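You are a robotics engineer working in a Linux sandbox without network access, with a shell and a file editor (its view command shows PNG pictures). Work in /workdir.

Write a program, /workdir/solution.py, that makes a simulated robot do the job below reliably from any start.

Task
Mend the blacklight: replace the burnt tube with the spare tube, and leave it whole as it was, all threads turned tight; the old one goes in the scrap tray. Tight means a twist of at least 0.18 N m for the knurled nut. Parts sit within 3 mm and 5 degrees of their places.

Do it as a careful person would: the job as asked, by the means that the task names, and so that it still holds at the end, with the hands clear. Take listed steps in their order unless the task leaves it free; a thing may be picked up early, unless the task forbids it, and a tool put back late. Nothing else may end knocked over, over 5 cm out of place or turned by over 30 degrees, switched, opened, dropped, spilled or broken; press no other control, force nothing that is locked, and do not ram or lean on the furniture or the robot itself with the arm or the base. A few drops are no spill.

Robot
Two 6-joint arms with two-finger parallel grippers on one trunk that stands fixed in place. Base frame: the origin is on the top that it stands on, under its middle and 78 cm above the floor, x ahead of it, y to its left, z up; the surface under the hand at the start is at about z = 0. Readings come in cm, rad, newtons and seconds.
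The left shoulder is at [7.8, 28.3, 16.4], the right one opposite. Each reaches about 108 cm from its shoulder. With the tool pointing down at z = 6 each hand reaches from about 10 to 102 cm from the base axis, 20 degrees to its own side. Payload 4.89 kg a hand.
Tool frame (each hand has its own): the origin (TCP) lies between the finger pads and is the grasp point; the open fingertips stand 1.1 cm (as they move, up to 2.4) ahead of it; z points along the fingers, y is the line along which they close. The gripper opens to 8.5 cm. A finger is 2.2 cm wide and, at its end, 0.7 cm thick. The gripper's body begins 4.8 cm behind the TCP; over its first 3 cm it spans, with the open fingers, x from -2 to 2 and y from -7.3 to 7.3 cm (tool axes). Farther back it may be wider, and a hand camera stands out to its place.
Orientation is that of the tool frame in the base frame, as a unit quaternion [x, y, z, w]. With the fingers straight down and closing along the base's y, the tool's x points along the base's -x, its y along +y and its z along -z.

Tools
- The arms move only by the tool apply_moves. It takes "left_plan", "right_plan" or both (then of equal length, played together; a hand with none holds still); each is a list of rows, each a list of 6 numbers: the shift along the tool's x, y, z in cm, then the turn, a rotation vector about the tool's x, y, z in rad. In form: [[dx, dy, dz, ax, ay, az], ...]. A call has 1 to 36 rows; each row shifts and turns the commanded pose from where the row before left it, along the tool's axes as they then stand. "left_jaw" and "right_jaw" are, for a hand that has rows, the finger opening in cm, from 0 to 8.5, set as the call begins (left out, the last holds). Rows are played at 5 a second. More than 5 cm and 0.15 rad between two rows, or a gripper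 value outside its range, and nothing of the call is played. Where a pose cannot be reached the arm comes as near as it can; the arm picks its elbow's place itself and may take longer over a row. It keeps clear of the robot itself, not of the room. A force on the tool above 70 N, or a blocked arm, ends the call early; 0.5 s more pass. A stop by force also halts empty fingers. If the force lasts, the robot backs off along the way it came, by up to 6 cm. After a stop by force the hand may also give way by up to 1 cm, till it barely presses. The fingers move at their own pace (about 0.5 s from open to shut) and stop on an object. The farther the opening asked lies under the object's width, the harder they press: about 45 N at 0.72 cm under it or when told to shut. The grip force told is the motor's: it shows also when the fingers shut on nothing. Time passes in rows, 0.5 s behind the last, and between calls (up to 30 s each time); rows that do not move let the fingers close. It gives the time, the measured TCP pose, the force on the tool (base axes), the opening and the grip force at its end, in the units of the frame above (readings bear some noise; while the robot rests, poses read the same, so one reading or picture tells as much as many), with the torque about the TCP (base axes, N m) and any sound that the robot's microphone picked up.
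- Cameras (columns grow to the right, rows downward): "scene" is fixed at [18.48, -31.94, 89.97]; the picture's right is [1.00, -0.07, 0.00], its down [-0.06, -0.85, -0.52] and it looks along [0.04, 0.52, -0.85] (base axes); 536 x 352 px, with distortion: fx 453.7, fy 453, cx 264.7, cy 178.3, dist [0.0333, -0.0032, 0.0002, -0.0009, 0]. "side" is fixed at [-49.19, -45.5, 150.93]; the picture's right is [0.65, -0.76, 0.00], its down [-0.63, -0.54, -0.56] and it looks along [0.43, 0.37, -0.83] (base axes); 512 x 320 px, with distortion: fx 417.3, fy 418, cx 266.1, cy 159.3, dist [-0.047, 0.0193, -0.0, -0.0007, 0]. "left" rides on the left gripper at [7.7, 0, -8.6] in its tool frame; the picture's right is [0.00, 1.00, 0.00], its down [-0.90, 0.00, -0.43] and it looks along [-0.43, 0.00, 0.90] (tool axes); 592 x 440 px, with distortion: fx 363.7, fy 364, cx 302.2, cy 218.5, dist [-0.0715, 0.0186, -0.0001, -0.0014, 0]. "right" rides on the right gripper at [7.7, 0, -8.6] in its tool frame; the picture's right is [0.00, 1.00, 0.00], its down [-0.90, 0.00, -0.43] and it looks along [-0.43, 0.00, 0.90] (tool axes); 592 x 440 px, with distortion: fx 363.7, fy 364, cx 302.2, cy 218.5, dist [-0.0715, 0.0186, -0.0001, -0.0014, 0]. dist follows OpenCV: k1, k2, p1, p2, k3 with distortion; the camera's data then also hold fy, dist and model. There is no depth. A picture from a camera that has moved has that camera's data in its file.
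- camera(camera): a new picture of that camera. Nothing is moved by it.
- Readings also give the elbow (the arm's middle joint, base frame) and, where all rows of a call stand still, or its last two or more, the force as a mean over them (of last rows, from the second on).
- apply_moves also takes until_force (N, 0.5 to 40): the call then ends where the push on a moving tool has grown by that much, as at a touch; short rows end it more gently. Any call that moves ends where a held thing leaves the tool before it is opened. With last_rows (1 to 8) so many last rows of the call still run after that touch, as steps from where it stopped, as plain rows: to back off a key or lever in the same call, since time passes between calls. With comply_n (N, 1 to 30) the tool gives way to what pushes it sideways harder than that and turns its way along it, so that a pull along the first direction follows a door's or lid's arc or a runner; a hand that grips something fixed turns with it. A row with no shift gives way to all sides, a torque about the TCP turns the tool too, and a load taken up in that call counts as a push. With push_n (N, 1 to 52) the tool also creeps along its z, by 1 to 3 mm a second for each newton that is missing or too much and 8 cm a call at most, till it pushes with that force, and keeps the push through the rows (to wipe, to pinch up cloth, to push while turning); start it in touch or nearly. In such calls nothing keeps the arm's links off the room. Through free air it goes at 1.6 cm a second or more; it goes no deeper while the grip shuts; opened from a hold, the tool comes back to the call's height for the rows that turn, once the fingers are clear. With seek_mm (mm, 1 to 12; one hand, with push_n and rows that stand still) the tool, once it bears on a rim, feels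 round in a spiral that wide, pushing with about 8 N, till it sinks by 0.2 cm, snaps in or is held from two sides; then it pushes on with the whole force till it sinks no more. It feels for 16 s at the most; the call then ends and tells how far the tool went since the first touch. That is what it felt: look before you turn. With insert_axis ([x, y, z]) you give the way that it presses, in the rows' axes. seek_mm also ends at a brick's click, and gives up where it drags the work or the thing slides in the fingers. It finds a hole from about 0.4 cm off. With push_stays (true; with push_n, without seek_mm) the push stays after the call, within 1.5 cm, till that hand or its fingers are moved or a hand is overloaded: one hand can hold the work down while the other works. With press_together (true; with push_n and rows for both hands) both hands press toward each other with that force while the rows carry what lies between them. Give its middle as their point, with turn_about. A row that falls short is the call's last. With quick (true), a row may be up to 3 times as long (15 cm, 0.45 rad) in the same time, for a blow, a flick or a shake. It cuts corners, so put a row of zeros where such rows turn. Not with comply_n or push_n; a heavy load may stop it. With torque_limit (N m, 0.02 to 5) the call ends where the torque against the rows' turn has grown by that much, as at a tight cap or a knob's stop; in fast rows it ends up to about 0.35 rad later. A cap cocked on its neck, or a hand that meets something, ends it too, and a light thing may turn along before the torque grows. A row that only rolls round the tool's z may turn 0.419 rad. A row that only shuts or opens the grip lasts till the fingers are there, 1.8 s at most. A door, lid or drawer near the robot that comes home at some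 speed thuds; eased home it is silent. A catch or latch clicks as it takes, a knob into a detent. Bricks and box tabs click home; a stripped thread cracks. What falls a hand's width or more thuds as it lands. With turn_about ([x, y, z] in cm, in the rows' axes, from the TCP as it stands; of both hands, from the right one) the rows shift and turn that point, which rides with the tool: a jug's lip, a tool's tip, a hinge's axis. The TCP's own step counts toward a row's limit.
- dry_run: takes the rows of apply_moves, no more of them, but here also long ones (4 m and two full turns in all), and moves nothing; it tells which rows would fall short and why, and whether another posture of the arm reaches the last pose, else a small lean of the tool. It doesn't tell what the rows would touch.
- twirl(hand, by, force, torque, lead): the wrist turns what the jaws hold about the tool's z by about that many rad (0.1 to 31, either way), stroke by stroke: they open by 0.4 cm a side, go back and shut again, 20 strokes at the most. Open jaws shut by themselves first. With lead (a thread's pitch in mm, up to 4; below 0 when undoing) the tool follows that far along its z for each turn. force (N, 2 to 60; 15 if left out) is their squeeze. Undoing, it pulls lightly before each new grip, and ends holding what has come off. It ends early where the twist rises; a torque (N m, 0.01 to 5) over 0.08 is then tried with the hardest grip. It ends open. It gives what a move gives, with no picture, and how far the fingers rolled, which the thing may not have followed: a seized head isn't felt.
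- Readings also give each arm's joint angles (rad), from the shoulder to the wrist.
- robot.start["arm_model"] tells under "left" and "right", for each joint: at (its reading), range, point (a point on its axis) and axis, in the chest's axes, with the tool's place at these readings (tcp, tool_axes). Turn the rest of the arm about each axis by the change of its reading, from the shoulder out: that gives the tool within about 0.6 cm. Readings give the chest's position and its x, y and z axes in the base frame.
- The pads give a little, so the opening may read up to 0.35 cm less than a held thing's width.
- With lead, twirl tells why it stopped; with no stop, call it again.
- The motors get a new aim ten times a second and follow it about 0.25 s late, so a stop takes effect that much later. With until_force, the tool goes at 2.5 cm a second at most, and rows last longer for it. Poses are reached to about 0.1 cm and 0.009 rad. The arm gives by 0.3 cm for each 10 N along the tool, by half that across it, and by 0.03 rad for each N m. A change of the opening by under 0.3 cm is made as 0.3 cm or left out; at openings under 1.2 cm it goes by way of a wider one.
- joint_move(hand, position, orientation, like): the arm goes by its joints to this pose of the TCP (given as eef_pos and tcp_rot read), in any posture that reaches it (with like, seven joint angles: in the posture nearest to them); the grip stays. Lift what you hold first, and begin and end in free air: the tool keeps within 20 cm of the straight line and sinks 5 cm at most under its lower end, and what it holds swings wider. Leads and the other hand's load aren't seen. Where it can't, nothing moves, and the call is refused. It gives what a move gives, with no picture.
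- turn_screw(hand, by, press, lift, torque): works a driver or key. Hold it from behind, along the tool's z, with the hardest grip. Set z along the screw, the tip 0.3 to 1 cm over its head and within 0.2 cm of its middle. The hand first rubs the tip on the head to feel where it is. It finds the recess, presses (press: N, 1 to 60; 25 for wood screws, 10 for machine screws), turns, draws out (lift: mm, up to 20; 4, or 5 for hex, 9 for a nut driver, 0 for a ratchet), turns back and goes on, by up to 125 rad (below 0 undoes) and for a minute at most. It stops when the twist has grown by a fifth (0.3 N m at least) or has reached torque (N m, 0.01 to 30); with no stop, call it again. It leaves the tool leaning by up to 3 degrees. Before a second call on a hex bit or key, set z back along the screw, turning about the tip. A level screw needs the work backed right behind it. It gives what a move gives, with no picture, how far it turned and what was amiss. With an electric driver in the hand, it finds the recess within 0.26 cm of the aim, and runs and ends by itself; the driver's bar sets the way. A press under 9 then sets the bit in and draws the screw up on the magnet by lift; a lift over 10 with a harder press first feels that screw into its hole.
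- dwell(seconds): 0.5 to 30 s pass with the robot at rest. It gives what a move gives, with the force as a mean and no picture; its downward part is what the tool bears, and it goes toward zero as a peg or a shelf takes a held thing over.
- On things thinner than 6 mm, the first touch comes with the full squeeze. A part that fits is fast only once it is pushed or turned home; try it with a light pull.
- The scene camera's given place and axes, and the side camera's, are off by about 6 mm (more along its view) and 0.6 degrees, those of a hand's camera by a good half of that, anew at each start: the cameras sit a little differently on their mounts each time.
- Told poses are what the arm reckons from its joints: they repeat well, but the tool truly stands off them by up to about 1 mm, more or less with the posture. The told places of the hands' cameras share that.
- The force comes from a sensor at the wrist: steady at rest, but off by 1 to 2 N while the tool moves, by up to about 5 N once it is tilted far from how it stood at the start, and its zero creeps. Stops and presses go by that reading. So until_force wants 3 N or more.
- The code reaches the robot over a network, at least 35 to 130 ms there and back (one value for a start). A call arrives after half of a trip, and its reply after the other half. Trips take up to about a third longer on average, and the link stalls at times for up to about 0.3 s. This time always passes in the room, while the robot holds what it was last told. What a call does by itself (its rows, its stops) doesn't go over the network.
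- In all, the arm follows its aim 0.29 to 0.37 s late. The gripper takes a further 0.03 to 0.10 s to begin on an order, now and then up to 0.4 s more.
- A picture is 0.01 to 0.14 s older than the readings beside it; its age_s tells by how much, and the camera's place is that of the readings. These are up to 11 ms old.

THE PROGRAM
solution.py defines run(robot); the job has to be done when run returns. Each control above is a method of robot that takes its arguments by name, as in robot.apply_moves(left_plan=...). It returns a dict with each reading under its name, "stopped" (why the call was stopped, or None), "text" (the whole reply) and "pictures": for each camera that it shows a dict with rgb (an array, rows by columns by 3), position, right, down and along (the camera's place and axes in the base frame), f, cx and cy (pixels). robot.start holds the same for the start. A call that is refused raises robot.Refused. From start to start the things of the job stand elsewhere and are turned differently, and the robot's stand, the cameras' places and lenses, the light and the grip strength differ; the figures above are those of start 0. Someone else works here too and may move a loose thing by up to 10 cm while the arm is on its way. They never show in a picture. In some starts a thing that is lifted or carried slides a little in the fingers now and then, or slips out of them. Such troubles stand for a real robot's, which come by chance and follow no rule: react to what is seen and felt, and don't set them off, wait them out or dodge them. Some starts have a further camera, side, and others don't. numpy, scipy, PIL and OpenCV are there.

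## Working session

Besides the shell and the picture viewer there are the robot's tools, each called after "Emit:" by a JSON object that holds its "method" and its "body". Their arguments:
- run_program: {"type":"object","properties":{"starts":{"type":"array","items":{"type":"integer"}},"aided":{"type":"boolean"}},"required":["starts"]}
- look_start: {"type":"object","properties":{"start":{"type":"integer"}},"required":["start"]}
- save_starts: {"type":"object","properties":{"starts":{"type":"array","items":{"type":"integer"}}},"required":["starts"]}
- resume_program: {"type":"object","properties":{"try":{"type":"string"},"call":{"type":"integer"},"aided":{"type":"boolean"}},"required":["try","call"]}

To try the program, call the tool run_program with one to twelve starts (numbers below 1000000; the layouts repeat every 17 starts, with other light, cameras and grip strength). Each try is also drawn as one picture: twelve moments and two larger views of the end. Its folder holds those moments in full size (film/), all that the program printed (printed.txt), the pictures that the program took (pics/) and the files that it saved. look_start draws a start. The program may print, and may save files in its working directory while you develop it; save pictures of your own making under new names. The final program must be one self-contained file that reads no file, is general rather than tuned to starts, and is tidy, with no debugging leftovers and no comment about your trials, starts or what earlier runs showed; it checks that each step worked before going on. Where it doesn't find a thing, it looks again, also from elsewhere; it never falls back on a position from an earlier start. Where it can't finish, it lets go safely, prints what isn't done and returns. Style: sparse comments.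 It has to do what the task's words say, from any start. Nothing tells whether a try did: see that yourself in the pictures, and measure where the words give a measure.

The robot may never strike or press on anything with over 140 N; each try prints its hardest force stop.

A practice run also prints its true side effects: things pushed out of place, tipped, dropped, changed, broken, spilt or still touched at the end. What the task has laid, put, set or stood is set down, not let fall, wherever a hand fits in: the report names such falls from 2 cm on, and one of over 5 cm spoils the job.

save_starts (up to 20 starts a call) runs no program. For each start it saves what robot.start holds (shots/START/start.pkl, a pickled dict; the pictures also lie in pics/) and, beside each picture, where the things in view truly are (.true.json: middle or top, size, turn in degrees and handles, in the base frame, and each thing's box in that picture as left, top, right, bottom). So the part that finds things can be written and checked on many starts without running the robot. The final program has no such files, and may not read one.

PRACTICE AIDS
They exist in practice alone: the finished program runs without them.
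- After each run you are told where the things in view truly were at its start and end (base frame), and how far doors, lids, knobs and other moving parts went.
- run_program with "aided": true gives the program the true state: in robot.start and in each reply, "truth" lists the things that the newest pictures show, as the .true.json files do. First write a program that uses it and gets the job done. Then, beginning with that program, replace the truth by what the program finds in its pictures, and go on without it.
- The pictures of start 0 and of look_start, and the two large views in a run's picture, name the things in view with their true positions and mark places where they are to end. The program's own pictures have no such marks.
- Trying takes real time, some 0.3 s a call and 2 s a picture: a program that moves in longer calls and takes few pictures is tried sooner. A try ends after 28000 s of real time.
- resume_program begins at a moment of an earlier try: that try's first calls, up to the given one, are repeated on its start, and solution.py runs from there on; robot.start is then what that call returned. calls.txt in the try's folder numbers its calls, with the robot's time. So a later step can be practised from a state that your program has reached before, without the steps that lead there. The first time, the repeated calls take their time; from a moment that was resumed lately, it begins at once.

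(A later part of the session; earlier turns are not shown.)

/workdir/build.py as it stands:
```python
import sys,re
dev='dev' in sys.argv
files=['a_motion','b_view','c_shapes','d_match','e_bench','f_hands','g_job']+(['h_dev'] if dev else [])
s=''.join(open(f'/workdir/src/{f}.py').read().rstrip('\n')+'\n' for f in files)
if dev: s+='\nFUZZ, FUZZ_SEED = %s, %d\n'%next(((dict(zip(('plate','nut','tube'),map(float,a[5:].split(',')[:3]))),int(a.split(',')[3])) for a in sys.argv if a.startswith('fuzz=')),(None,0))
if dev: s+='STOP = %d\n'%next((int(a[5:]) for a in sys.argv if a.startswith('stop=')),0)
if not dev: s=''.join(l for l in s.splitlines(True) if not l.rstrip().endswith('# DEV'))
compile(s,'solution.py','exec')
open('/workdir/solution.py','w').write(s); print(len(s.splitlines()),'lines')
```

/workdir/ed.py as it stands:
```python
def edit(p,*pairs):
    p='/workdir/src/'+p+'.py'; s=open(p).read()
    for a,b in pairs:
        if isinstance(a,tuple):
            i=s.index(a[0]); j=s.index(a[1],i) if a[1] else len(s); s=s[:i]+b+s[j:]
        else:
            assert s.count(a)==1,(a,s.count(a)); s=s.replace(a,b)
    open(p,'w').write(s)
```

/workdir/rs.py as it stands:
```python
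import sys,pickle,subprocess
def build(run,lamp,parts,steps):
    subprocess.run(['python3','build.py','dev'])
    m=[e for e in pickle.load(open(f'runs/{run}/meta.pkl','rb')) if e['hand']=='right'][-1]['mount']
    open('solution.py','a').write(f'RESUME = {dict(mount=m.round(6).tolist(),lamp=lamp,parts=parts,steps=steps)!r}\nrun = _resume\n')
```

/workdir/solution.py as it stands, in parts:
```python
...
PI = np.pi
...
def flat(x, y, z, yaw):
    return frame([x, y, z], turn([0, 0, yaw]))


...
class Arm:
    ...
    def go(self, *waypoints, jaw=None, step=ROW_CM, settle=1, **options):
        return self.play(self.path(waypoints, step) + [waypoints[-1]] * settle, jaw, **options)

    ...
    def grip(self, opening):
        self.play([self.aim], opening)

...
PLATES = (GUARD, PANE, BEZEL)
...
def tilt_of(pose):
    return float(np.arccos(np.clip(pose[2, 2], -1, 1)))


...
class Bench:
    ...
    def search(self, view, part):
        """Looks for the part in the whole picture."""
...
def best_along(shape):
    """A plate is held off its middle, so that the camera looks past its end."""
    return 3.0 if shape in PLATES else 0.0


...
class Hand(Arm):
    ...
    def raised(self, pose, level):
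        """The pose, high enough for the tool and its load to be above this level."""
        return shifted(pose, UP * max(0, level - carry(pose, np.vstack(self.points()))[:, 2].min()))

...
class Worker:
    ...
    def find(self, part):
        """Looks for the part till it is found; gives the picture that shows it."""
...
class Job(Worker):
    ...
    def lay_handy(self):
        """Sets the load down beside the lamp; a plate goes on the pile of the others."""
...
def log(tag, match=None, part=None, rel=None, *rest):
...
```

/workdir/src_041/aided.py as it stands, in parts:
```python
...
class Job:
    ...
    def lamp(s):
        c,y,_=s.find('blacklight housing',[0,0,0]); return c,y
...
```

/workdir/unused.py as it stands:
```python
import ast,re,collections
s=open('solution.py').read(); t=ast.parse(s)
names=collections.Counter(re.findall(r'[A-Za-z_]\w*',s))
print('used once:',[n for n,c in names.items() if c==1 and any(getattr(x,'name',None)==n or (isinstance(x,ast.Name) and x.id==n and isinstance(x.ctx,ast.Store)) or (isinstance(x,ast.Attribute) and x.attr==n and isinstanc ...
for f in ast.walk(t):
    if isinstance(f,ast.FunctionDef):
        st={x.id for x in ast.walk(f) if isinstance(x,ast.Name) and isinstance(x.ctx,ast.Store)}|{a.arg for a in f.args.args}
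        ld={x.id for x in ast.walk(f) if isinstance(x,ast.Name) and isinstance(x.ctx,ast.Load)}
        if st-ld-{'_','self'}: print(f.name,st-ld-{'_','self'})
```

Emit:
{"method": "run_program", "body": {"starts": [209,207], "aided": true}}

```text
start 209: the program ran to its end; ended at 603 s after 439 calls; force stops 0; side effects: none; picture: runs/043_start209/film.png
truly, at the start (base frame, cm): tube guard middle [13.0, 5.0, 5.0], turned -90.0 degrees; filter pane middle [13.0, 5.0, 5.8], turned -90.0 degrees; lamp bezel middle [13.0, 5.0, 6.7], turned -90.0 degrees; spare tube middle [8.1, 26.4, 0.8], turned 12.0 degrees; knurled nut middle [13.0, 14.0, 7.9], turned -90.0 degrees; knurled nut middle [13.0, -4.0, 7.9], turned -90.0 degrees; scrap top [20.0, -24.0, 0.4], turned -90.0 degrees; leaflet middle [36.8, 10.3, 13.3], turned -93.0 degrees; tube cradle middle [21.0, 33.0, 1.1], turned -90.0 degrees; blacklight housing middle [13.0, 5.0, 3.9], turned -90.0 degrees; scrap tray middle [20.0, -24.0, 1.3], turned -90.0 degrees
truly, at the end (base frame, cm): tube guard middle [13.0, 4.6, 5.0], turned -91.0 degrees; filter pane middle [13.0, 4.7, 5.8], turned -91.0 degrees; lamp bezel middle [13.0, 4.6, 6.7], turned -91.0 degrees; spare tube middle [13.0, 4.6, 3.2], turned 89.0 degrees; knurled nut middle [13.1, 13.6, 7.9], turned -19.0 degrees; knurled nut middle [12.8, -4.4, 7.9], turned -33.0 degrees; burnt tube middle [19.8, -24.0, 1.2], turned -91.0 degrees; scrap top [20.0, -24.0, 0.4], turned -90.0 degrees; scrap tray middle [20.0, -24.0, 1.3], turned -90.0 degrees; blacklight housing middle [13.0, 4.6, 3.9], turned -91.0 degrees; leaflet middle [36.8, 10.3, 13.3], turned -93.0 degrees
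A nut is tightened to 0.33 N m.
A nut is tightened to 0.33 N m.
The blacklight is mended and the burnt tube lies in the scrap tray.

start 207: the program ran to its end; ended at 594 s after 365 calls; force stops 0; side effects: none; picture: runs/043_start207/film.png
truly, at the start (base frame, cm): tube guard middle [18.0, 0.0, 5.0], turned -90.0 degrees; filter pane middle [18.0, 0.0, 5.8], turned -90.0 degrees; lamp bezel middle [18.0, 0.0, 6.7], turned -90.0 degrees; spare tube middle [23.6, 30.1, 1.1], turned -176.0 degrees; knurled nut middle [18.0, 9.0, 7.9], turned -90.0 degrees; knurled nut middle [18.0, -9.0, 7.9], turned -90.0 degrees; scrap top [25.0, -29.0, 0.4], turned -90.0 degrees; leaflet middle [44.3, 1.6, 13.3], turned -82.0 degrees
truly, at the end (base frame, cm): tube guard middle [18.1, -0.1, 5.0], turned -91.0 degrees; filter pane middle [18.1, -0.1, 5.8], turned -91.0 degrees; lamp bezel middle [18.1, -0.2, 6.7], turned -91.0 degrees; spare tube middle [18.1, -0.1, 3.2], turned -91.0 degrees; knurled nut middle [18.2, 8.9, 7.9], turned -30.0 degrees; knurled nut middle [18.0, -9.1, 7.9], turned -22.0 degrees; burnt tube middle [25.0, -29.1, 1.2], turned -90.0 degrees; scrap top [25.0, -29.0, 0.4], turned -90.0 degrees; scrap tray middle [25.0, -29.0, 1.3], turned -90.0 degrees; blacklight housing middle [18.1, -0.1, 3.9], turned -91.0 degrees; leaflet middle [44.3, 1.6, 13.3], turned -82.0 degrees
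A nut is tightened to 0.39 N m.
A nut is tightened to 0.41 N m.
The blacklight is mended and the burnt tube lies in the scrap tray.
```

```bash
cd /workdir; grep -n "lamp blacklight\|STEP\|BAD\|CAUGHT\|SLIP\|search" runs/043_start209/log.txt | cut -c1-150 | sed -n '22,90p'; grep -c . runs/043_start207/log.txt; grep "BAD\|CAUGHT\|SLIP" runs/043_start207/log.txt
```

```text
285: 366.6 lamp blacklight #50 ok e0.94 c0.94 s0.53 at [13.03  5.09  0.  ] y-90.3 t0.0 ERR [0.03 0.09 0.  ] -0.3 tt0
287: 366.6 STEP put the tube guard back
298: 378.7 lamp blacklight #53 ok e0.74 c0.60 s0.31 at [13.05  5.05  0.  ] y-90.2 t0.0 ERR [0.05 0.05 0.  ] -0.2 tt0
301: 380.4 lamp blacklight #54 BAD e0.90 c0.38 s0.28 at [13.03  5.1   0.  ] y-90.3 t0.0 ERR [0.03 0.1  0.  ] -0.3 tt0
308: 388.8 lamp blacklight #57 ok e0.99 c0.77 s1.00 at [13.01  5.1   0.  ] y-90.3 t0.0 ERR [0.01 0.1  0.  ] -0.3 tt0
310: 388.8 STEP put the filter pane back
321: 400.7 lamp blacklight #60 ok e0.99 c0.50 s0.50 at [13.04  5.11  0.  ] y-90.3 t0.0 ERR [0.04 0.11 0.  ] -0.3 tt0
324: 402.4 lamp blacklight #61 ok e1.00 c0.50 s0.48 at [13.04  5.12  0.  ] y-90.3 t0.0 ERR [0.04 0.12 0.  ] -0.3 tt0
331: 410.2 lamp blacklight #64 ok e0.99 c0.74 s1.00 at [13.    5.11  0.  ] y-90.3 t0.0 ERR [-0.    0.11  0.  ] -0.3 tt0
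333: 410.2 STEP put the lamp bezel back
344: 422.0 lamp blacklight #67 ok e0.99 c0.67 s0.67 at [13.03  5.09  0.  ] y-90.3 t0.0 ERR [0.03 0.09 0.  ] -0.3 tt0
347: 423.8 lamp blacklight #68 ok e0.99 c0.70 s0.65 at [13.03  5.12  0.  ] y-90.2 t0.0 ERR [0.03 0.12 0.  ] -0.2 tt0
350: 425.4 lamp blacklight #69 ok e0.99 c0.70 s0.63 at [13.   5.1  0. ] y-90.3 t0.0 ERR [-0.   0.1  0. ] -0.3 tt0
357: 432.8 lamp blacklight #72 ok e0.99 c0.78 s1.00 at [13.01  5.1   0.  ] y-90.3 t0.0 ERR [0.01 0.1  0.  ] -0.3 tt0
359: 432.8 STEP screw a nut on tight
370: 447.4 lamp blacklight #75 ok e0.96 c0.74 s0.79 at [13.04  5.02  0.  ] y-90.3 t0.0 ERR [0.04 0.02 0.  ] -0.3 tt0
373: 449.2 lamp blacklight #76 ok e0.95 c0.73 s0.78 at [13.02  5.01  0.  ] y-90.3 t0.0 ERR [0.02 0.01 0.  ] -0.3 tt0
397: 510.1 lamp blacklight #77 ok e0.87 c0.84 s0.77 at [13.04  5.12  0.  ] y-90.4 t0.0 ERR [0.04 0.12 0.  ] -0.4 tt0
399: 510.1 STEP screw a nut on tight
410: 523.8 lamp blacklight #80 ok e0.99 c0.83 s0.49 at [13.11  5.1   0.  ] y-90.5 t0.0 ERR [0.11 0.1  0.  ] -0.5 tt0
413: 526.2 lamp blacklight #81 ok e0.98 c0.83 s0.49 at [13.09  5.09  0.  ] y-90.5 t0.0 ERR [0.09 0.09 0.  ] -0.5 tt0
439: 589.6 lamp blacklight #82 ok e0.63 c0.82 s0.92 at [13.02  4.74  0.  ] y-91.2 t0.0 ERR [0.02 0.14 0.  ] -0.2 tt0
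441: 589.6 STEP check the result
443: 596.4 search blacklight #83 ok e0.82 c0.96 s1.00 at [12.98  4.84  0.  ] y88.4 t0.0 ERR [-0.02  0.24  0.  ] -0.6 tt0
445: 603.1 search scrap tray #84 ok e0.80 c0.99 s1.00 at [ 20.05 -23.92   1.3 ] y89.8 t0.0 ERR [0.05 0.08 0.  ] -0.2 tt0
387
```

```bash
cd /workdir && sed -n '/^def _resume/,$p' src/h_dev.py; grep "STEP\|track " runs/043_start207/log.txt | cut -c1-130 | sed -n 1,40p
```

```text
def _resume(robot):
    """Sets the job's state by hand, for resume_program."""
    robot.start.setdefault("arm_model", {"left": {"point": [[6.02, 41.98, 0]]}, "right": {"point": [[6.02, -42.02, 0]]}})
    job = Job(robot)
    log_start(robot, job)
    bench = job.bench
    job.right.mount = np.array(RESUME["mount"])
    job.right.aim = down(*job.right.pose[:3, 3], yaw_of(job.right.pose))
    bench.place_lamp(flat(*RESUME["lamp"], 0, -PI / 2))
    for index, (x, y, z, yaw, lost) in RESUME["parts"].items():
        part = bench.parts[index]
        bench.mounted.discard(part)
        part.pose, part.lost = flat(x, y, z, np.radians(yaw)), lost
    job.steps[:] = job.steps[RESUME["steps"][0]:RESUME["steps"][1]]
    job.right.go(at_height(job.right.aim, 20))
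    job.look_over()
    try:
        job.run()
    except Trouble as trouble:
        log("TROUBLE", None, None, None, trouble)
        print("stopped", trouble)
   0.0 STEP look the work over
  46.0 STEP take a nut off
 125.6 track knurled nut/U #15 ok e0.83 c0.97 s1.00 at [ 26.29 -13.64   0.8 ] y-90.0 t0.0 ERR [-0.01 -0.04  0.  ] -0.0 tt0
 125.6 STEP take a nut off
 203.3 track knurled nut/U #20 ok e0.84 c0.97 s1.00 at [25.79 14.7   0.8 ] y-90.0 t0.0 ERR [-0.01 -0.    0.  ] -0.0 tt0
 203.3 STEP take the lamp bezel off
 229.1 track lamp bezel #25 ok e0.69 c0.99 s1.00 at [27.44 -0.04  0.4 ] y-89.5 t0.0 ERR [ 0.04 -0.04  0.  ] 0.5 tt0
 229.1 STEP take the filter pane off
 233.4 track lamp bezel #26 ok e0.85 c0.99 s1.00 at [27.43 -0.02  0.4 ] y-89.7 t0.0 ERR [ 0.03 -0.02  0.  ] 0.3 tt0
 253.8 track filter pane #30 ok e0.83 c0.98 s1.00 at [27.5   0.06  1.25] y-89.8 t0.0 ERR [-0.   -0.04 -0.05] 0.2 tt0
 253.8 STEP take the tube guard off
 257.3 track filter pane #31 ok e0.86 c0.96 s1.00 at [27.5   0.06  1.25] y-89.7 t0.0 ERR [-0.   -0.04 -0.05] 0.3 tt0
 278.5 track tube guard #35 ok e0.75 c0.99 s1.00 at [27.49  0.19  2.1 ] y-89.4 t0.0 ERR [-0.01 -0.11  0.  ] -0.4 tt0
 278.5 STEP put the burnt tube in the scrap tray
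 299.2 track scrap tray #39 ok e0.61 c0.99 s0.34 at [ 25.   -29.11   1.3 ] y-90.1 t0.0 ERR [-0.   -0.11  0.  ] -0.1 tt0
 306.6 track burnt tube #40 ok e0.64 c0.85 s1.00 at [ 24.99 -29.15   1.22] y-90.6 t1.2 ERR [-0.01 -0.05  0.02] -0.6 tt0
 310.8 track burnt tube #41 ok e0.61 c0.59 s1.00 at [ 24.98 -29.13   1.2 ] y-90.1 t0.0 ERR [-0.02 -0.03  0.  ] -0.1 tt0
 310.8 STEP fit the spare tube
 316.5 track spare tube #42 ok e0.73 c0.81 s1.00 at [23.64 30.06  0.8 ] y-175.7 t0.0 ERR [ 0.04 -0.04 -0.3 ] 0.3 tt3
 340.7 STEP put the tube guard back
 343.4 track tube guard #47 ok e0.75 c0.99 s1.00 at [27.49  0.19  2.1 ] y-89.3 t0.0 ERR [-0.01 -0.11  0.  ] -0.3 tt0
 362.2 STEP put the filter pane back
 364.5 track filter pane #54 ok e0.86 c0.98 s1.00 at [27.53  0.09  1.25] y-89.8 t0.0 ERR [ 0.03 -0.01 -0.05] 0.2 tt0
 384.7 STEP put the lamp bezel back
 387.1 track lamp bezel #62 ok e0.75 c0.99 s1.00 at [27.44 -0.06  0.4 ] y-89.6 t0.0 ERR [ 0.04 -0.06  0.  ] 0.4 tt0
 406.7 STEP screw a nut on tight
 409.8 track knurled nut/U #70 ok e0.82 c0.97 s1.00 at [25.81 14.65  0.8 ] y-90.0 t0.0 ERR [ 0.01 -0.05  0.  ] -0.0 tt0
 498.1 STEP screw a nut on tight
 501.4 track knurled nut/U #75 ok e0.80 c0.97 s1.00 at [ 26.28 -13.67   0.8 ] y-90.0 t0.0 ERR [-0.02 -0.07  0.  ] -0.0 tt0
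 582.1 STEP check the result
 594.4 track burnt tube #81 ok e0.49 c0.74 s1.00 at [ 24.9  -29.09   1.2 ] y-90.2 t0.0 ERR [-0.1   0.01  0.  ] -0.2 tt0
```

```bash
cd /workdir && grep -n " 340.[0-9] s" runs/043_start207/calls.txt; python3 - <<'E'
import rs
rs.build('043_start207',(18.05,0.0),{1:(25,-29,1.3,-90,False),3:(25,-29.1,1.2,-90,False),5:(27.5,.19,2.1,-89.4,False),6:(27.5,.06,1.25,-89.7,False),7:(27.44,-.04,.4,-89.6,False),8:(25.8,14.7,.8,0,False),9:(26.3,-13.64,.8,0,False)},(8,11))
open('solution.py','a').write('''
_offer = Job.offer
_tries = {}
def _bad_offer(self, part, seat, gap, turns=None):
    n = _tries[part] = _tries.get(part, 0) + 1
    if n == 1:
        seat = seat @ flat(0, 0.22, 0, 0.025)
    if n == 2:
        seat = seat @ flat(0, 0.22, 0, -0.025)
    return _offer(self, part, seat, gap, turns)
Job.offer = _bad_offer
''')
E
```

```text
207:207 340.7 s apply_moves
208:208 340.8 s camera
2162 lines
```

Emit:
{"method": "resume_program", "body": {"try": "043_start207", "call": 208, "aided": true}}

```text
start 207: the program ran to its end; ended at 550 s after 192 calls; force stops 0; side effects: none; picture: runs/044_start207/film.png
truly, at the start (base frame, cm): tube guard middle [18.0, 0.0, 5.0], turned -90.0 degrees; filter pane middle [18.0, 0.0, 5.8], turned -90.0 degrees; lamp bezel middle [18.0, 0.0, 6.7], turned -90.0 degrees; spare tube middle [23.6, 30.1, 1.1], turned -176.0 degrees; knurled nut middle [18.0, 9.0, 7.9], turned -90.0 degrees; knurled nut middle [18.0, -9.0, 7.9], turned -90.0 degrees; scrap top [25.0, -29.0, 0.4], turned -90.0 degrees; leaflet middle [44.3, 1.6, 13.3], turned -82.0 degrees
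truly, at the end (base frame, cm): tube guard middle [18.0, -0.1, 5.0], turned -90.0 degrees; filter pane middle [18.0, -0.1, 5.9], turned -90.0 degrees; lamp bezel middle [18.0, -0.1, 6.7], turned -90.0 degrees; spare tube middle [18.0, -0.1, 3.2], turned -90.0 degrees; knurled nut middle [25.8, 14.7, 0.8], turned -43.0 degrees; knurled nut middle [26.3, -13.6, 0.8], turned -18.0 degrees; scrap top [25.0, -29.0, 0.4], turned -90.0 degrees; blacklight housing middle [18.0, -0.1, 3.9], turned -90.0 degrees; leaflet middle [44.3, 1.6, 13.3], turned -82.0 degrees; scrap tray middle [25.0, -29.0, 1.3], turned -90.0 degrees; tube cradle middle [16.3, 30.0, 1.1], turned -115.0 degrees
```

```bash
cd /workdir && grep "STEP\|CAUGHT\|hold\|LAY\|SLIP\|BAD\|TROUB" runs/044_start207/log.txt | cut -c1-175 | sed -n 1,60p
```

```text
 345.5 STEP put the tube guard back
 356.0 hold tube guard #3 ok e0.69 c0.98 s0.60 at [27.5   0.14  4.42] y-89.3 t0.2 ERR [-0.   -0.06  0.02] -0.3 tt0 rel [-2.93 -0.    1.82]
 358.3 hold tube guard #4 ok e0.68 c0.98 s0.60 at [18.29 -0.04  9.02] y-88.8 t0.6 ERR [-0.01 -0.14 -0.08] 0.2 tt0 rel [-2.89 -0.01  1.91]
 360.4 hold tube guard #5 ok e0.66 c0.98 s0.60 at [18.24 -0.15  8.76] y-88.3 t0.1 ERR [-0.06 -0.05 -0.04] -0.3 tt0 rel [-2.93 -0.02  1.94]
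 362.7 hold tube guard #6 ok e0.60 c0.98 s0.60 at [18.24 -0.12  7.86] y-88.3 t2.2 ERR [-0.06 -0.12 -0.04] -0.3 tt2 rel [-2.96 -0.02  1.99]
 362.7 CAUGHT tube guard
 364.5 hold tube guard #7 ok e0.66 c0.98 s0.60 at [18.23 -0.16  9.51] y-88.2 t1.8 ERR [-0.07 -0.16 -0.09] -0.2 tt2 rel [-2.88 -0.    1.99]
 366.6 hold tube guard #8 ok e0.66 c0.98 s0.60 at [18.31 -0.21  9.13] y-91.5 t0.1 ERR [ 0.01 -0.11 -0.07] 0.5 tt0 rel [-2.87  0.01  1.96]
 368.7 hold tube guard #9 ok e0.65 c0.98 s0.60 at [18.32 -0.22  8.81] y-91.5 t0.1 ERR [ 0.02 -0.12 -0.09] 0.5 tt0 rel [-2.86  0.01  1.95]
 371.3 hold tube guard #10 ok e0.64 c0.98 s0.60 at [18.29 -0.18  8.04] y-91.6 t1.6 ERR [-0.01 -0.08  0.04] 0.4 tt1 rel [-2.91  0.03  1.85]
 371.3 CAUGHT tube guard
 373.0 hold tube guard #11 ok e0.68 c0.98 s0.60 at [18.31 -0.17  9.34] y-91.6 t0.6 ERR [-0.09 -0.07 -0.06] 0.4 tt1 rel [-2.9   0.03  1.92]
 375.1 hold tube guard #12 ok e0.66 c0.98 s0.60 at [17.95 -0.19  9.05] y-90.1 t0.3 ERR [-0.05 -0.09 -0.05] -0.1 tt0 rel [-2.89  0.02  1.97]
 377.1 hold tube guard #13 ok e0.65 c0.98 s0.60 at [17.92 -0.1   8.81] y-89.7 t0.5 ERR [ 0.02 -0.1  -0.09] 0.3 tt1 rel [-2.92  0.01  1.96]
 379.9 hold tube guard #14 ok e0.65 c0.98 s0.60 at [17.9  -0.14  7.61] y-89.7 t1.2 ERR [-0.1  -0.14 -0.09] 0.3 tt2 rel [-2.88  0.03  1.92]
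 383.7 hold tube guard #15 ok e0.72 c0.98 s0.59 at [17.93 -0.17  5.06] y-89.9 t0.3 ERR [-0.07 -0.07  0.06] 0.1 tt0 rel [-2.85  0.    1.8 ]
 386.7 STEP put the filter pane back
 395.8 hold filter pane #18 ok e0.79 c0.98 s0.60 at [27.44  0.03  4.43] y-89.9 t0.6 ERR [-0.06 -0.07 -0.07] 0.1 tt0 rel [-2.94  0.04  1.97]
 397.8 hold filter pane #19 ok e0.73 c0.98 s0.60 at [18.24 -0.13  9.11] y-88.5 t0.3 ERR [-0.06 -0.03 -0.09] 0.5 tt1 rel [-3.   -0.02  2.01]
 399.4 hold filter pane #20 ok e0.76 c0.98 s0.60 at [18.23 -0.12  8.88] y-88.7 t0.7 ERR [ 0.03 -0.02 -0.02] 0.3 tt1 rel [-3.04 -0.01  1.98]
 401.7 hold filter pane #21 ok e0.68 c0.98 s0.61 at [18.22 -0.04  7.28] y-88.6 t2.7 ERR [ 0.02  0.06 -0.12] -0.6 tt5 rel [-3.13  0.01  2.27]
 401.7 CAUGHT filter pane
 403.5 hold filter pane #22 ok e0.73 c0.98 s0.62 at [18.2  -0.2   9.64] y-88.6 t5.6 ERR [-0.   -0.1  -0.06] 0.4 tt6 rel [-2.96  0.03  2.26]
 405.3 hold filter pane #23 ok e0.78 c0.98 s0.62 at [18.32 -0.14  9.14] y-91.3 t0.6 ERR [-0.08 -0.14 -0.06] -0.3 tt1 rel [-2.95 -0.    2.32]
 406.9 hold filter pane #24 ok e0.79 c0.98 s0.62 at [18.26 -0.1   8.81] y-91.7 t0.3 ERR [-0.04 -0.1  -0.09] 0.3 tt1 rel [-2.96 -0.    2.35]
 408.9 hold filter pane #25 ok e0.81 c0.98 s0.62 at [18.27 -0.12  7.94] y-91.7 t1.0 ERR [-0.03 -0.12 -0.16] 0.3 tt1 rel [-2.94 -0.01  2.3 ]
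 408.9 CAUGHT filter pane
 410.2 hold filter pane #26 ok e0.79 c0.98 s0.62 at [18.29 -0.12  9.38] y-91.8 t0.9 ERR [-0.01 -0.02 -0.12] 0.2 tt1 rel [-2.97 -0.03  2.31]
 411.8 hold filter pane #27 ok e0.83 c0.98 s0.62 at [18.01 -0.04  9.18] y-89.7 t0.2 ERR [-0.09 -0.04 -0.12] 0.3 tt1 rel [-2.97  0.01  2.29]
 413.4 hold filter pane #28 ok e0.84 c0.98 s0.62 at [18.01  0.04  8.8 ] y-89.7 t0.2 ERR [-0.09 -0.06 -0.1 ] 0.3 tt1 rel [-2.95  0.02  2.33]
 413.4 lamp blacklight #28 BAD e0.26 c0.62 s0.18 at [17.97  0.02  0.  ] y-89.9 t0.0 ERR [-0.03  0.12  0.  ] 0.1 tt0
 413.4 lamp blacklight #28 BAD e0.26 c0.85 s0.18 at [17.97  0.02  0.  ] y-89.9 t0.0 ERR [-0.03  0.12  0.  ] 0.1 tt0
 428.0 hold filter pane #31 ok e0.81 c0.98 s0.62 at [18.05 -0.19  9.15] y-90.2 t0.1 ERR [-0.05 -0.09 -0.15] -0.2 tt1 rel [-2.95  0.    2.33]
 429.6 hold filter pane #32 ok e0.82 c0.98 s0.62 at [18.13 -0.08  8.83] y-90.1 t0.1 ERR [-0.07 -0.08 -0.17] -0.1 tt1 rel [-2.97 -0.07  2.35]
 431.1 hold filter pane #33 ok e0.85 c0.98 s0.62 at [18.01 -0.01  8.81] y-90.2 t0.1 ERR [-0.09 -0.11 -0.19] -0.2 tt1 rel [-2.95 -0.01  2.38]
 433.1 hold filter pane #34 ok e0.80 c0.98 s0.62 at [18.04  0.01  7.99] y-90.1 t0.3 ERR [-0.06 -0.09 -0.11] -0.1 tt1 rel [-2.98 -0.04  2.31]
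 433.1 CAUGHT filter pane
 434.4 hold filter pane #35 ok e0.82 c0.98 s0.62 at [17.99 -0.05  9.2 ] y-89.7 t0.1 ERR [-0.01 -0.05 -0.1 ] 0.3 tt1 rel [-2.92  0.01  2.3 ]
 436.0 hold filter pane #36 ok e0.83 c0.98 s0.62 at [18.   -0.04  9.13] y-90.1 t0.3 ERR [-0.   -0.04 -0.07] -0.1 tt1 rel [-2.96  0.02  2.3 ]
 436.0 lamp blacklight #36 BAD e0.49 c0.63 s0.43 at [17.99  0.02  0.  ] y-90.0 t0.0 ERR [-0.01  0.12  0.  ] 0.0 tt0
 436.0 lamp blacklight #36 BAD e0.49 c0.89 s0.44 at [17.99  0.02  0.  ] y-90.0 t0.0 ERR [-0.01  0.12  0.  ] 0.0 tt0
 450.8 hold filter pane #39 ok e0.81 c0.98 s0.62 at [18.01 -0.14  9.16] y-90.0 t0.0 ERR [ 0.01 -0.04 -0.14] 0.0 tt1 rel [-2.94  0.    2.3 ]
 452.4 hold filter pane #40 ok e0.83 c0.98 s0.62 at [17.98 -0.03  8.83] y-89.9 t0.0 ERR [-0.02 -0.03 -0.17] 0.1 tt1 rel [-2.96  0.03  2.32]
 452.4 lamp blacklight #40 BAD e0.26 c0.63 s0.05 at [17.99 -0.1   0.  ] y-90.0 t0.0 ERR [-0.01  0.    0.  ] -0.0 tt0
 454.1 hold filter pane #41 ok e0.83 c0.98 s0.62 at [18.    0.05  8.87] y-89.9 t0.1 ERR [-0.   -0.05 -0.13] 0.1 tt1 rel [-2.95 -0.    2.31]
 454.1 lamp blacklight #41 BAD e0.26 c0.62 s0.05 at [17.97  0.01  0.  ] y-89.8 t0.0 ERR [-0.03  0.11  0.  ] 0.2 tt0
 454.1 lamp blacklight #41 BAD e0.26 c0.86 s0.06 at [17.97  0.01  0.  ] y-89.8 t0.0 ERR [-0.03  0.11  0.  ] 0.2 tt0
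 468.9 hold filter pane #44 ok e0.81 c0.98 s0.62 at [18.01 -0.14  9.14] y-89.7 t0.1 ERR [-0.09 -0.04 -0.16] 0.3 tt1 rel [-2.96  0.01  2.32]
 470.5 hold filter pane #45 ok e0.81 c0.98 s0.62 at [18.05  0.05  8.85] y-90.1 t0.1 ERR [-0.05 -0.05 -0.15] -0.1 tt1 rel [-2.97 -0.06  2.33]
 470.5 lamp blacklight #45 BAD e0.36 c0.62 s0.08 at [17.99  0.03  0.  ] y-89.9 t0.0 ERR [-0.01  0.13  0.  ] 0.1 tt0
 470.5 lamp blacklight #45 BAD e0.36 c0.87 s0.08 at [17.99  0.03  0.  ] y-89.9 t0.0 ERR [-0.01  0.13  0.  ] 0.1 tt0
 485.5 hold filter pane #48 ok e0.82 c0.98 s0.62 at [18.05 -0.18  9.18] y-89.7 t0.1 ERR [-0.05 -0.08 -0.12] 0.3 tt1 rel [-2.94 -0.04  2.3 ]
 487.1 hold filter pane #49 ok e0.80 c0.98 s0.62 at [18.06 -0.1   8.8 ] y-90.2 t0.1 ERR [-0.04 -0.1  -0.1 ] -0.2 tt1 rel [-2.94 -0.02  2.34]
 488.7 hold filter pane #50 ok e0.79 c0.98 s0.62 at [18.02 -0.    8.88] y-89.8 t0.2 ERR [-0.08 -0.1  -0.12] 0.2 tt1 rel [-2.94  0.01  2.31]
 488.7 lamp blacklight #50 BAD e0.26 c0.62 s0.05 at [17.96  0.    0.  ] y-89.9 t0.0 ERR [-0.04  0.1   0.  ] 0.1 tt0
 488.7 lamp blacklight #50 BAD e0.26 c0.87 s0.06 at [17.96  0.    0.  ] y-89.9 t0.0 ERR [-0.04  0.1   0.  ] 0.1 tt0
 503.8 hold filter pane #53 ok e0.82 c0.98 s0.62 at [18.02 -0.26  9.12] y-89.9 t0.1 ERR [-0.08 -0.06 -0.18] 0.1 tt1 rel [-2.93 -0.01  2.34]
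 505.4 hold filter pane #54 ok e0.84 c0.98 s0.62 at [17.94 -0.26  8.8 ] y-89.9 t0.2 ERR [-0.06 -0.06 -0.2 ] 0.1 tt1 rel [-2.94 -0.    2.38]
 507.4 hold filter pane #55 ok e0.80 c0.98 s0.62 at [17.96 -0.23  7.39] y-89.8 t0.1 ERR [-0.04 -0.03 -0.11] 0.2 tt1 rel [-2.96 -0.02  2.35]
 509.9 hold filter pane #56 ok e0.76 c0.98 s0.62 at [17.97 -0.25  5.75] y-89.8 t0.8 ERR [-0.03 -0.15 -0.15] 0.2 tt0 rel [-2.94 -0.03  2.32]
```

```bash
cd /workdir && cat > /tmp/e.py <<'E'
from ed import edit
edit('g_job',
('''            if bench.lamp.lost:
                return None
        self.hand.go(self.hand.raised(self.hand.aim, 9.7))
        self.lay_handy()
''','''        self.hand.go(self.hand.raised(self.hand.aim, 9.7))
        if bench.lamp.lost:
            self.find(bench.lamp)
        self.lay_handy()
'''))
edit('f_hands',
('''    slack = 0.2 if shape in NUTS else 2.5 if shape in PLATES else 1.3
    return (abs(grip[0, 3] - best_along(shape)) < slack and tilt_of(grip) > PI - 0.13
''','''    slide, tilt = (0.2, 0.13) if shape in NUTS else (2.5, 0.075) if shape in PLATES else (1.3, 0.13)
    return (abs(grip[0, 3] - best_along(shape)) < slide and tilt_of(grip) > PI - tilt
'''))
E
PYTHONPATH=. python3 /tmp/e.py; tail -11 solution.py > /tmp/patch.txt; grep -n "^RESUME" solution.py | cut -c1-30; python3 - <<'E'
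import rs
rs.build('043_start207',(18.05,0.0),{1:(25,-29,1.3,-90,False),3:(25,-29.1,1.2,-90,False),5:(27.5,.19,2.1,-89.4,False),6:(27.5,.06,1.25,-89.7,False),7:(27.44,-.04,.4,-89.6,False),8:(25.8,14.7,.8,0,False),9:(26.3,-13.64,.8,0,False)},(8,11))
open('solution.py','a').write(open('/tmp/patch.txt').read())
E
tail -12 solution.py | cut -c1-100
grep -h " hold \(tube guard\|filter pane\|lamp bezel\)" runs/0[34]*/log.txt | python3 -c "
import sys,re,numpy as np
t=[float(re.search(r' t([\d.]+) ',l)[1]) for l in sys.stdin if ' ok ' in l]
print(len(t),np.histogram(t,[0,1,2,3,4.3,7.5,15,180])[0])"
```

```text
2163:RESUME = {'mount': [[0.99
2162 lines
run = _resume

_offer = Job.offer
_tries = {}
def _bad_offer(self, part, seat, gap, turns=None):
    n = _tries[part] = _tries.get(part, 0) + 1
    if n == 1:
        seat = seat @ flat(0, 0.22, 0, 0.025)
    if n == 2:
        seat = seat @ flat(0, 0.22, 0, -0.025)
    return _offer(self, part, seat, gap, turns)
Job.offer = _bad_offer
479 [377  60  20   5   2   4  11]
```

Emit:
{"method": "resume_program", "body": {"try": "043_start207", "call": 208, "aided": true}}

```text
start 207: the program ran to its end; ended at 472 s after 136 calls; force stops 0; side effects: none; picture: runs/045_start207/film.png
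truly, at the start (base frame, cm): tube guard middle [18.0, 0.0, 5.0], turned -90.0 degrees; filter pane middle [18.0, 0.0, 5.8], turned -90.0 degrees; lamp bezel middle [18.0, 0.0, 6.7], turned -90.0 degrees; spare tube middle [23.6, 30.1, 1.1], turned -176.0 degrees; knurled nut middle [18.0, 9.0, 7.9], turned -90.0 degrees; knurled nut middle [18.0, -9.0, 7.9], turned -90.0 degrees; scrap top [25.0, -29.0, 0.4], turned -90.0 degrees; leaflet middle [44.3, 1.6, 13.3], turned -82.0 degrees
truly, at the end (base frame, cm): tube guard middle [18.0, -0.1, 5.0], turned -90.0 degrees; filter pane middle [18.0, 0.0, 5.9], turned -90.0 degrees; lamp bezel middle [18.0, -0.1, 6.7], turned -90.0 degrees; spare tube middle [18.0, -0.1, 3.2], turned -90.0 degrees; knurled nut middle [25.8, 14.7, 0.8], turned -43.0 degrees; knurled nut middle [26.3, -13.6, 0.8], turned -18.0 degrees; burnt tube middle [25.0, -29.1, 1.2], turned -90.0 degrees; scrap top [25.0, -29.0, 0.4], turned -90.0 degrees; blacklight housing middle [18.0, -0.1, 3.9], turned -90.0 degrees; leaflet middle [44.3, 1.6, 13.3], turned -82.0 degrees; scrap tray middle [25.0, -29.0, 1.3], turned -90.0 degrees; tube cradle middle [16.3, 30.0, 1.1], turned -115.0 degrees
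```

```bash
cd /workdir && grep "STEP\|CAUGHT\|LAY\|SLIP\|BAD\|TROUB" runs/045_start207/log.txt | cut -c1-120; python3 build.py; python3 unused.py; awk 'length>120' solution.py; grep -c "DEV\|log(" solution.py; cp solution.py final_046.py; rm -rf src_046; cp -r src src_046
```

```text
 345.5 STEP put the tube guard back
 362.6 CAUGHT tube guard
 371.5 CAUGHT tube guard
 384.2 STEP put the filter pane back
 399.1 CAUGHT filter pane
 406.1 CAUGHT filter pane
 419.8 STEP put the lamp bezel back
 434.8 CAUGHT lamp bezel
 436.1 LAY HANDY lamp bezel
 460.3 CAUGHT lamp bezel
1984 lines
used once: ['numpy']
2
```

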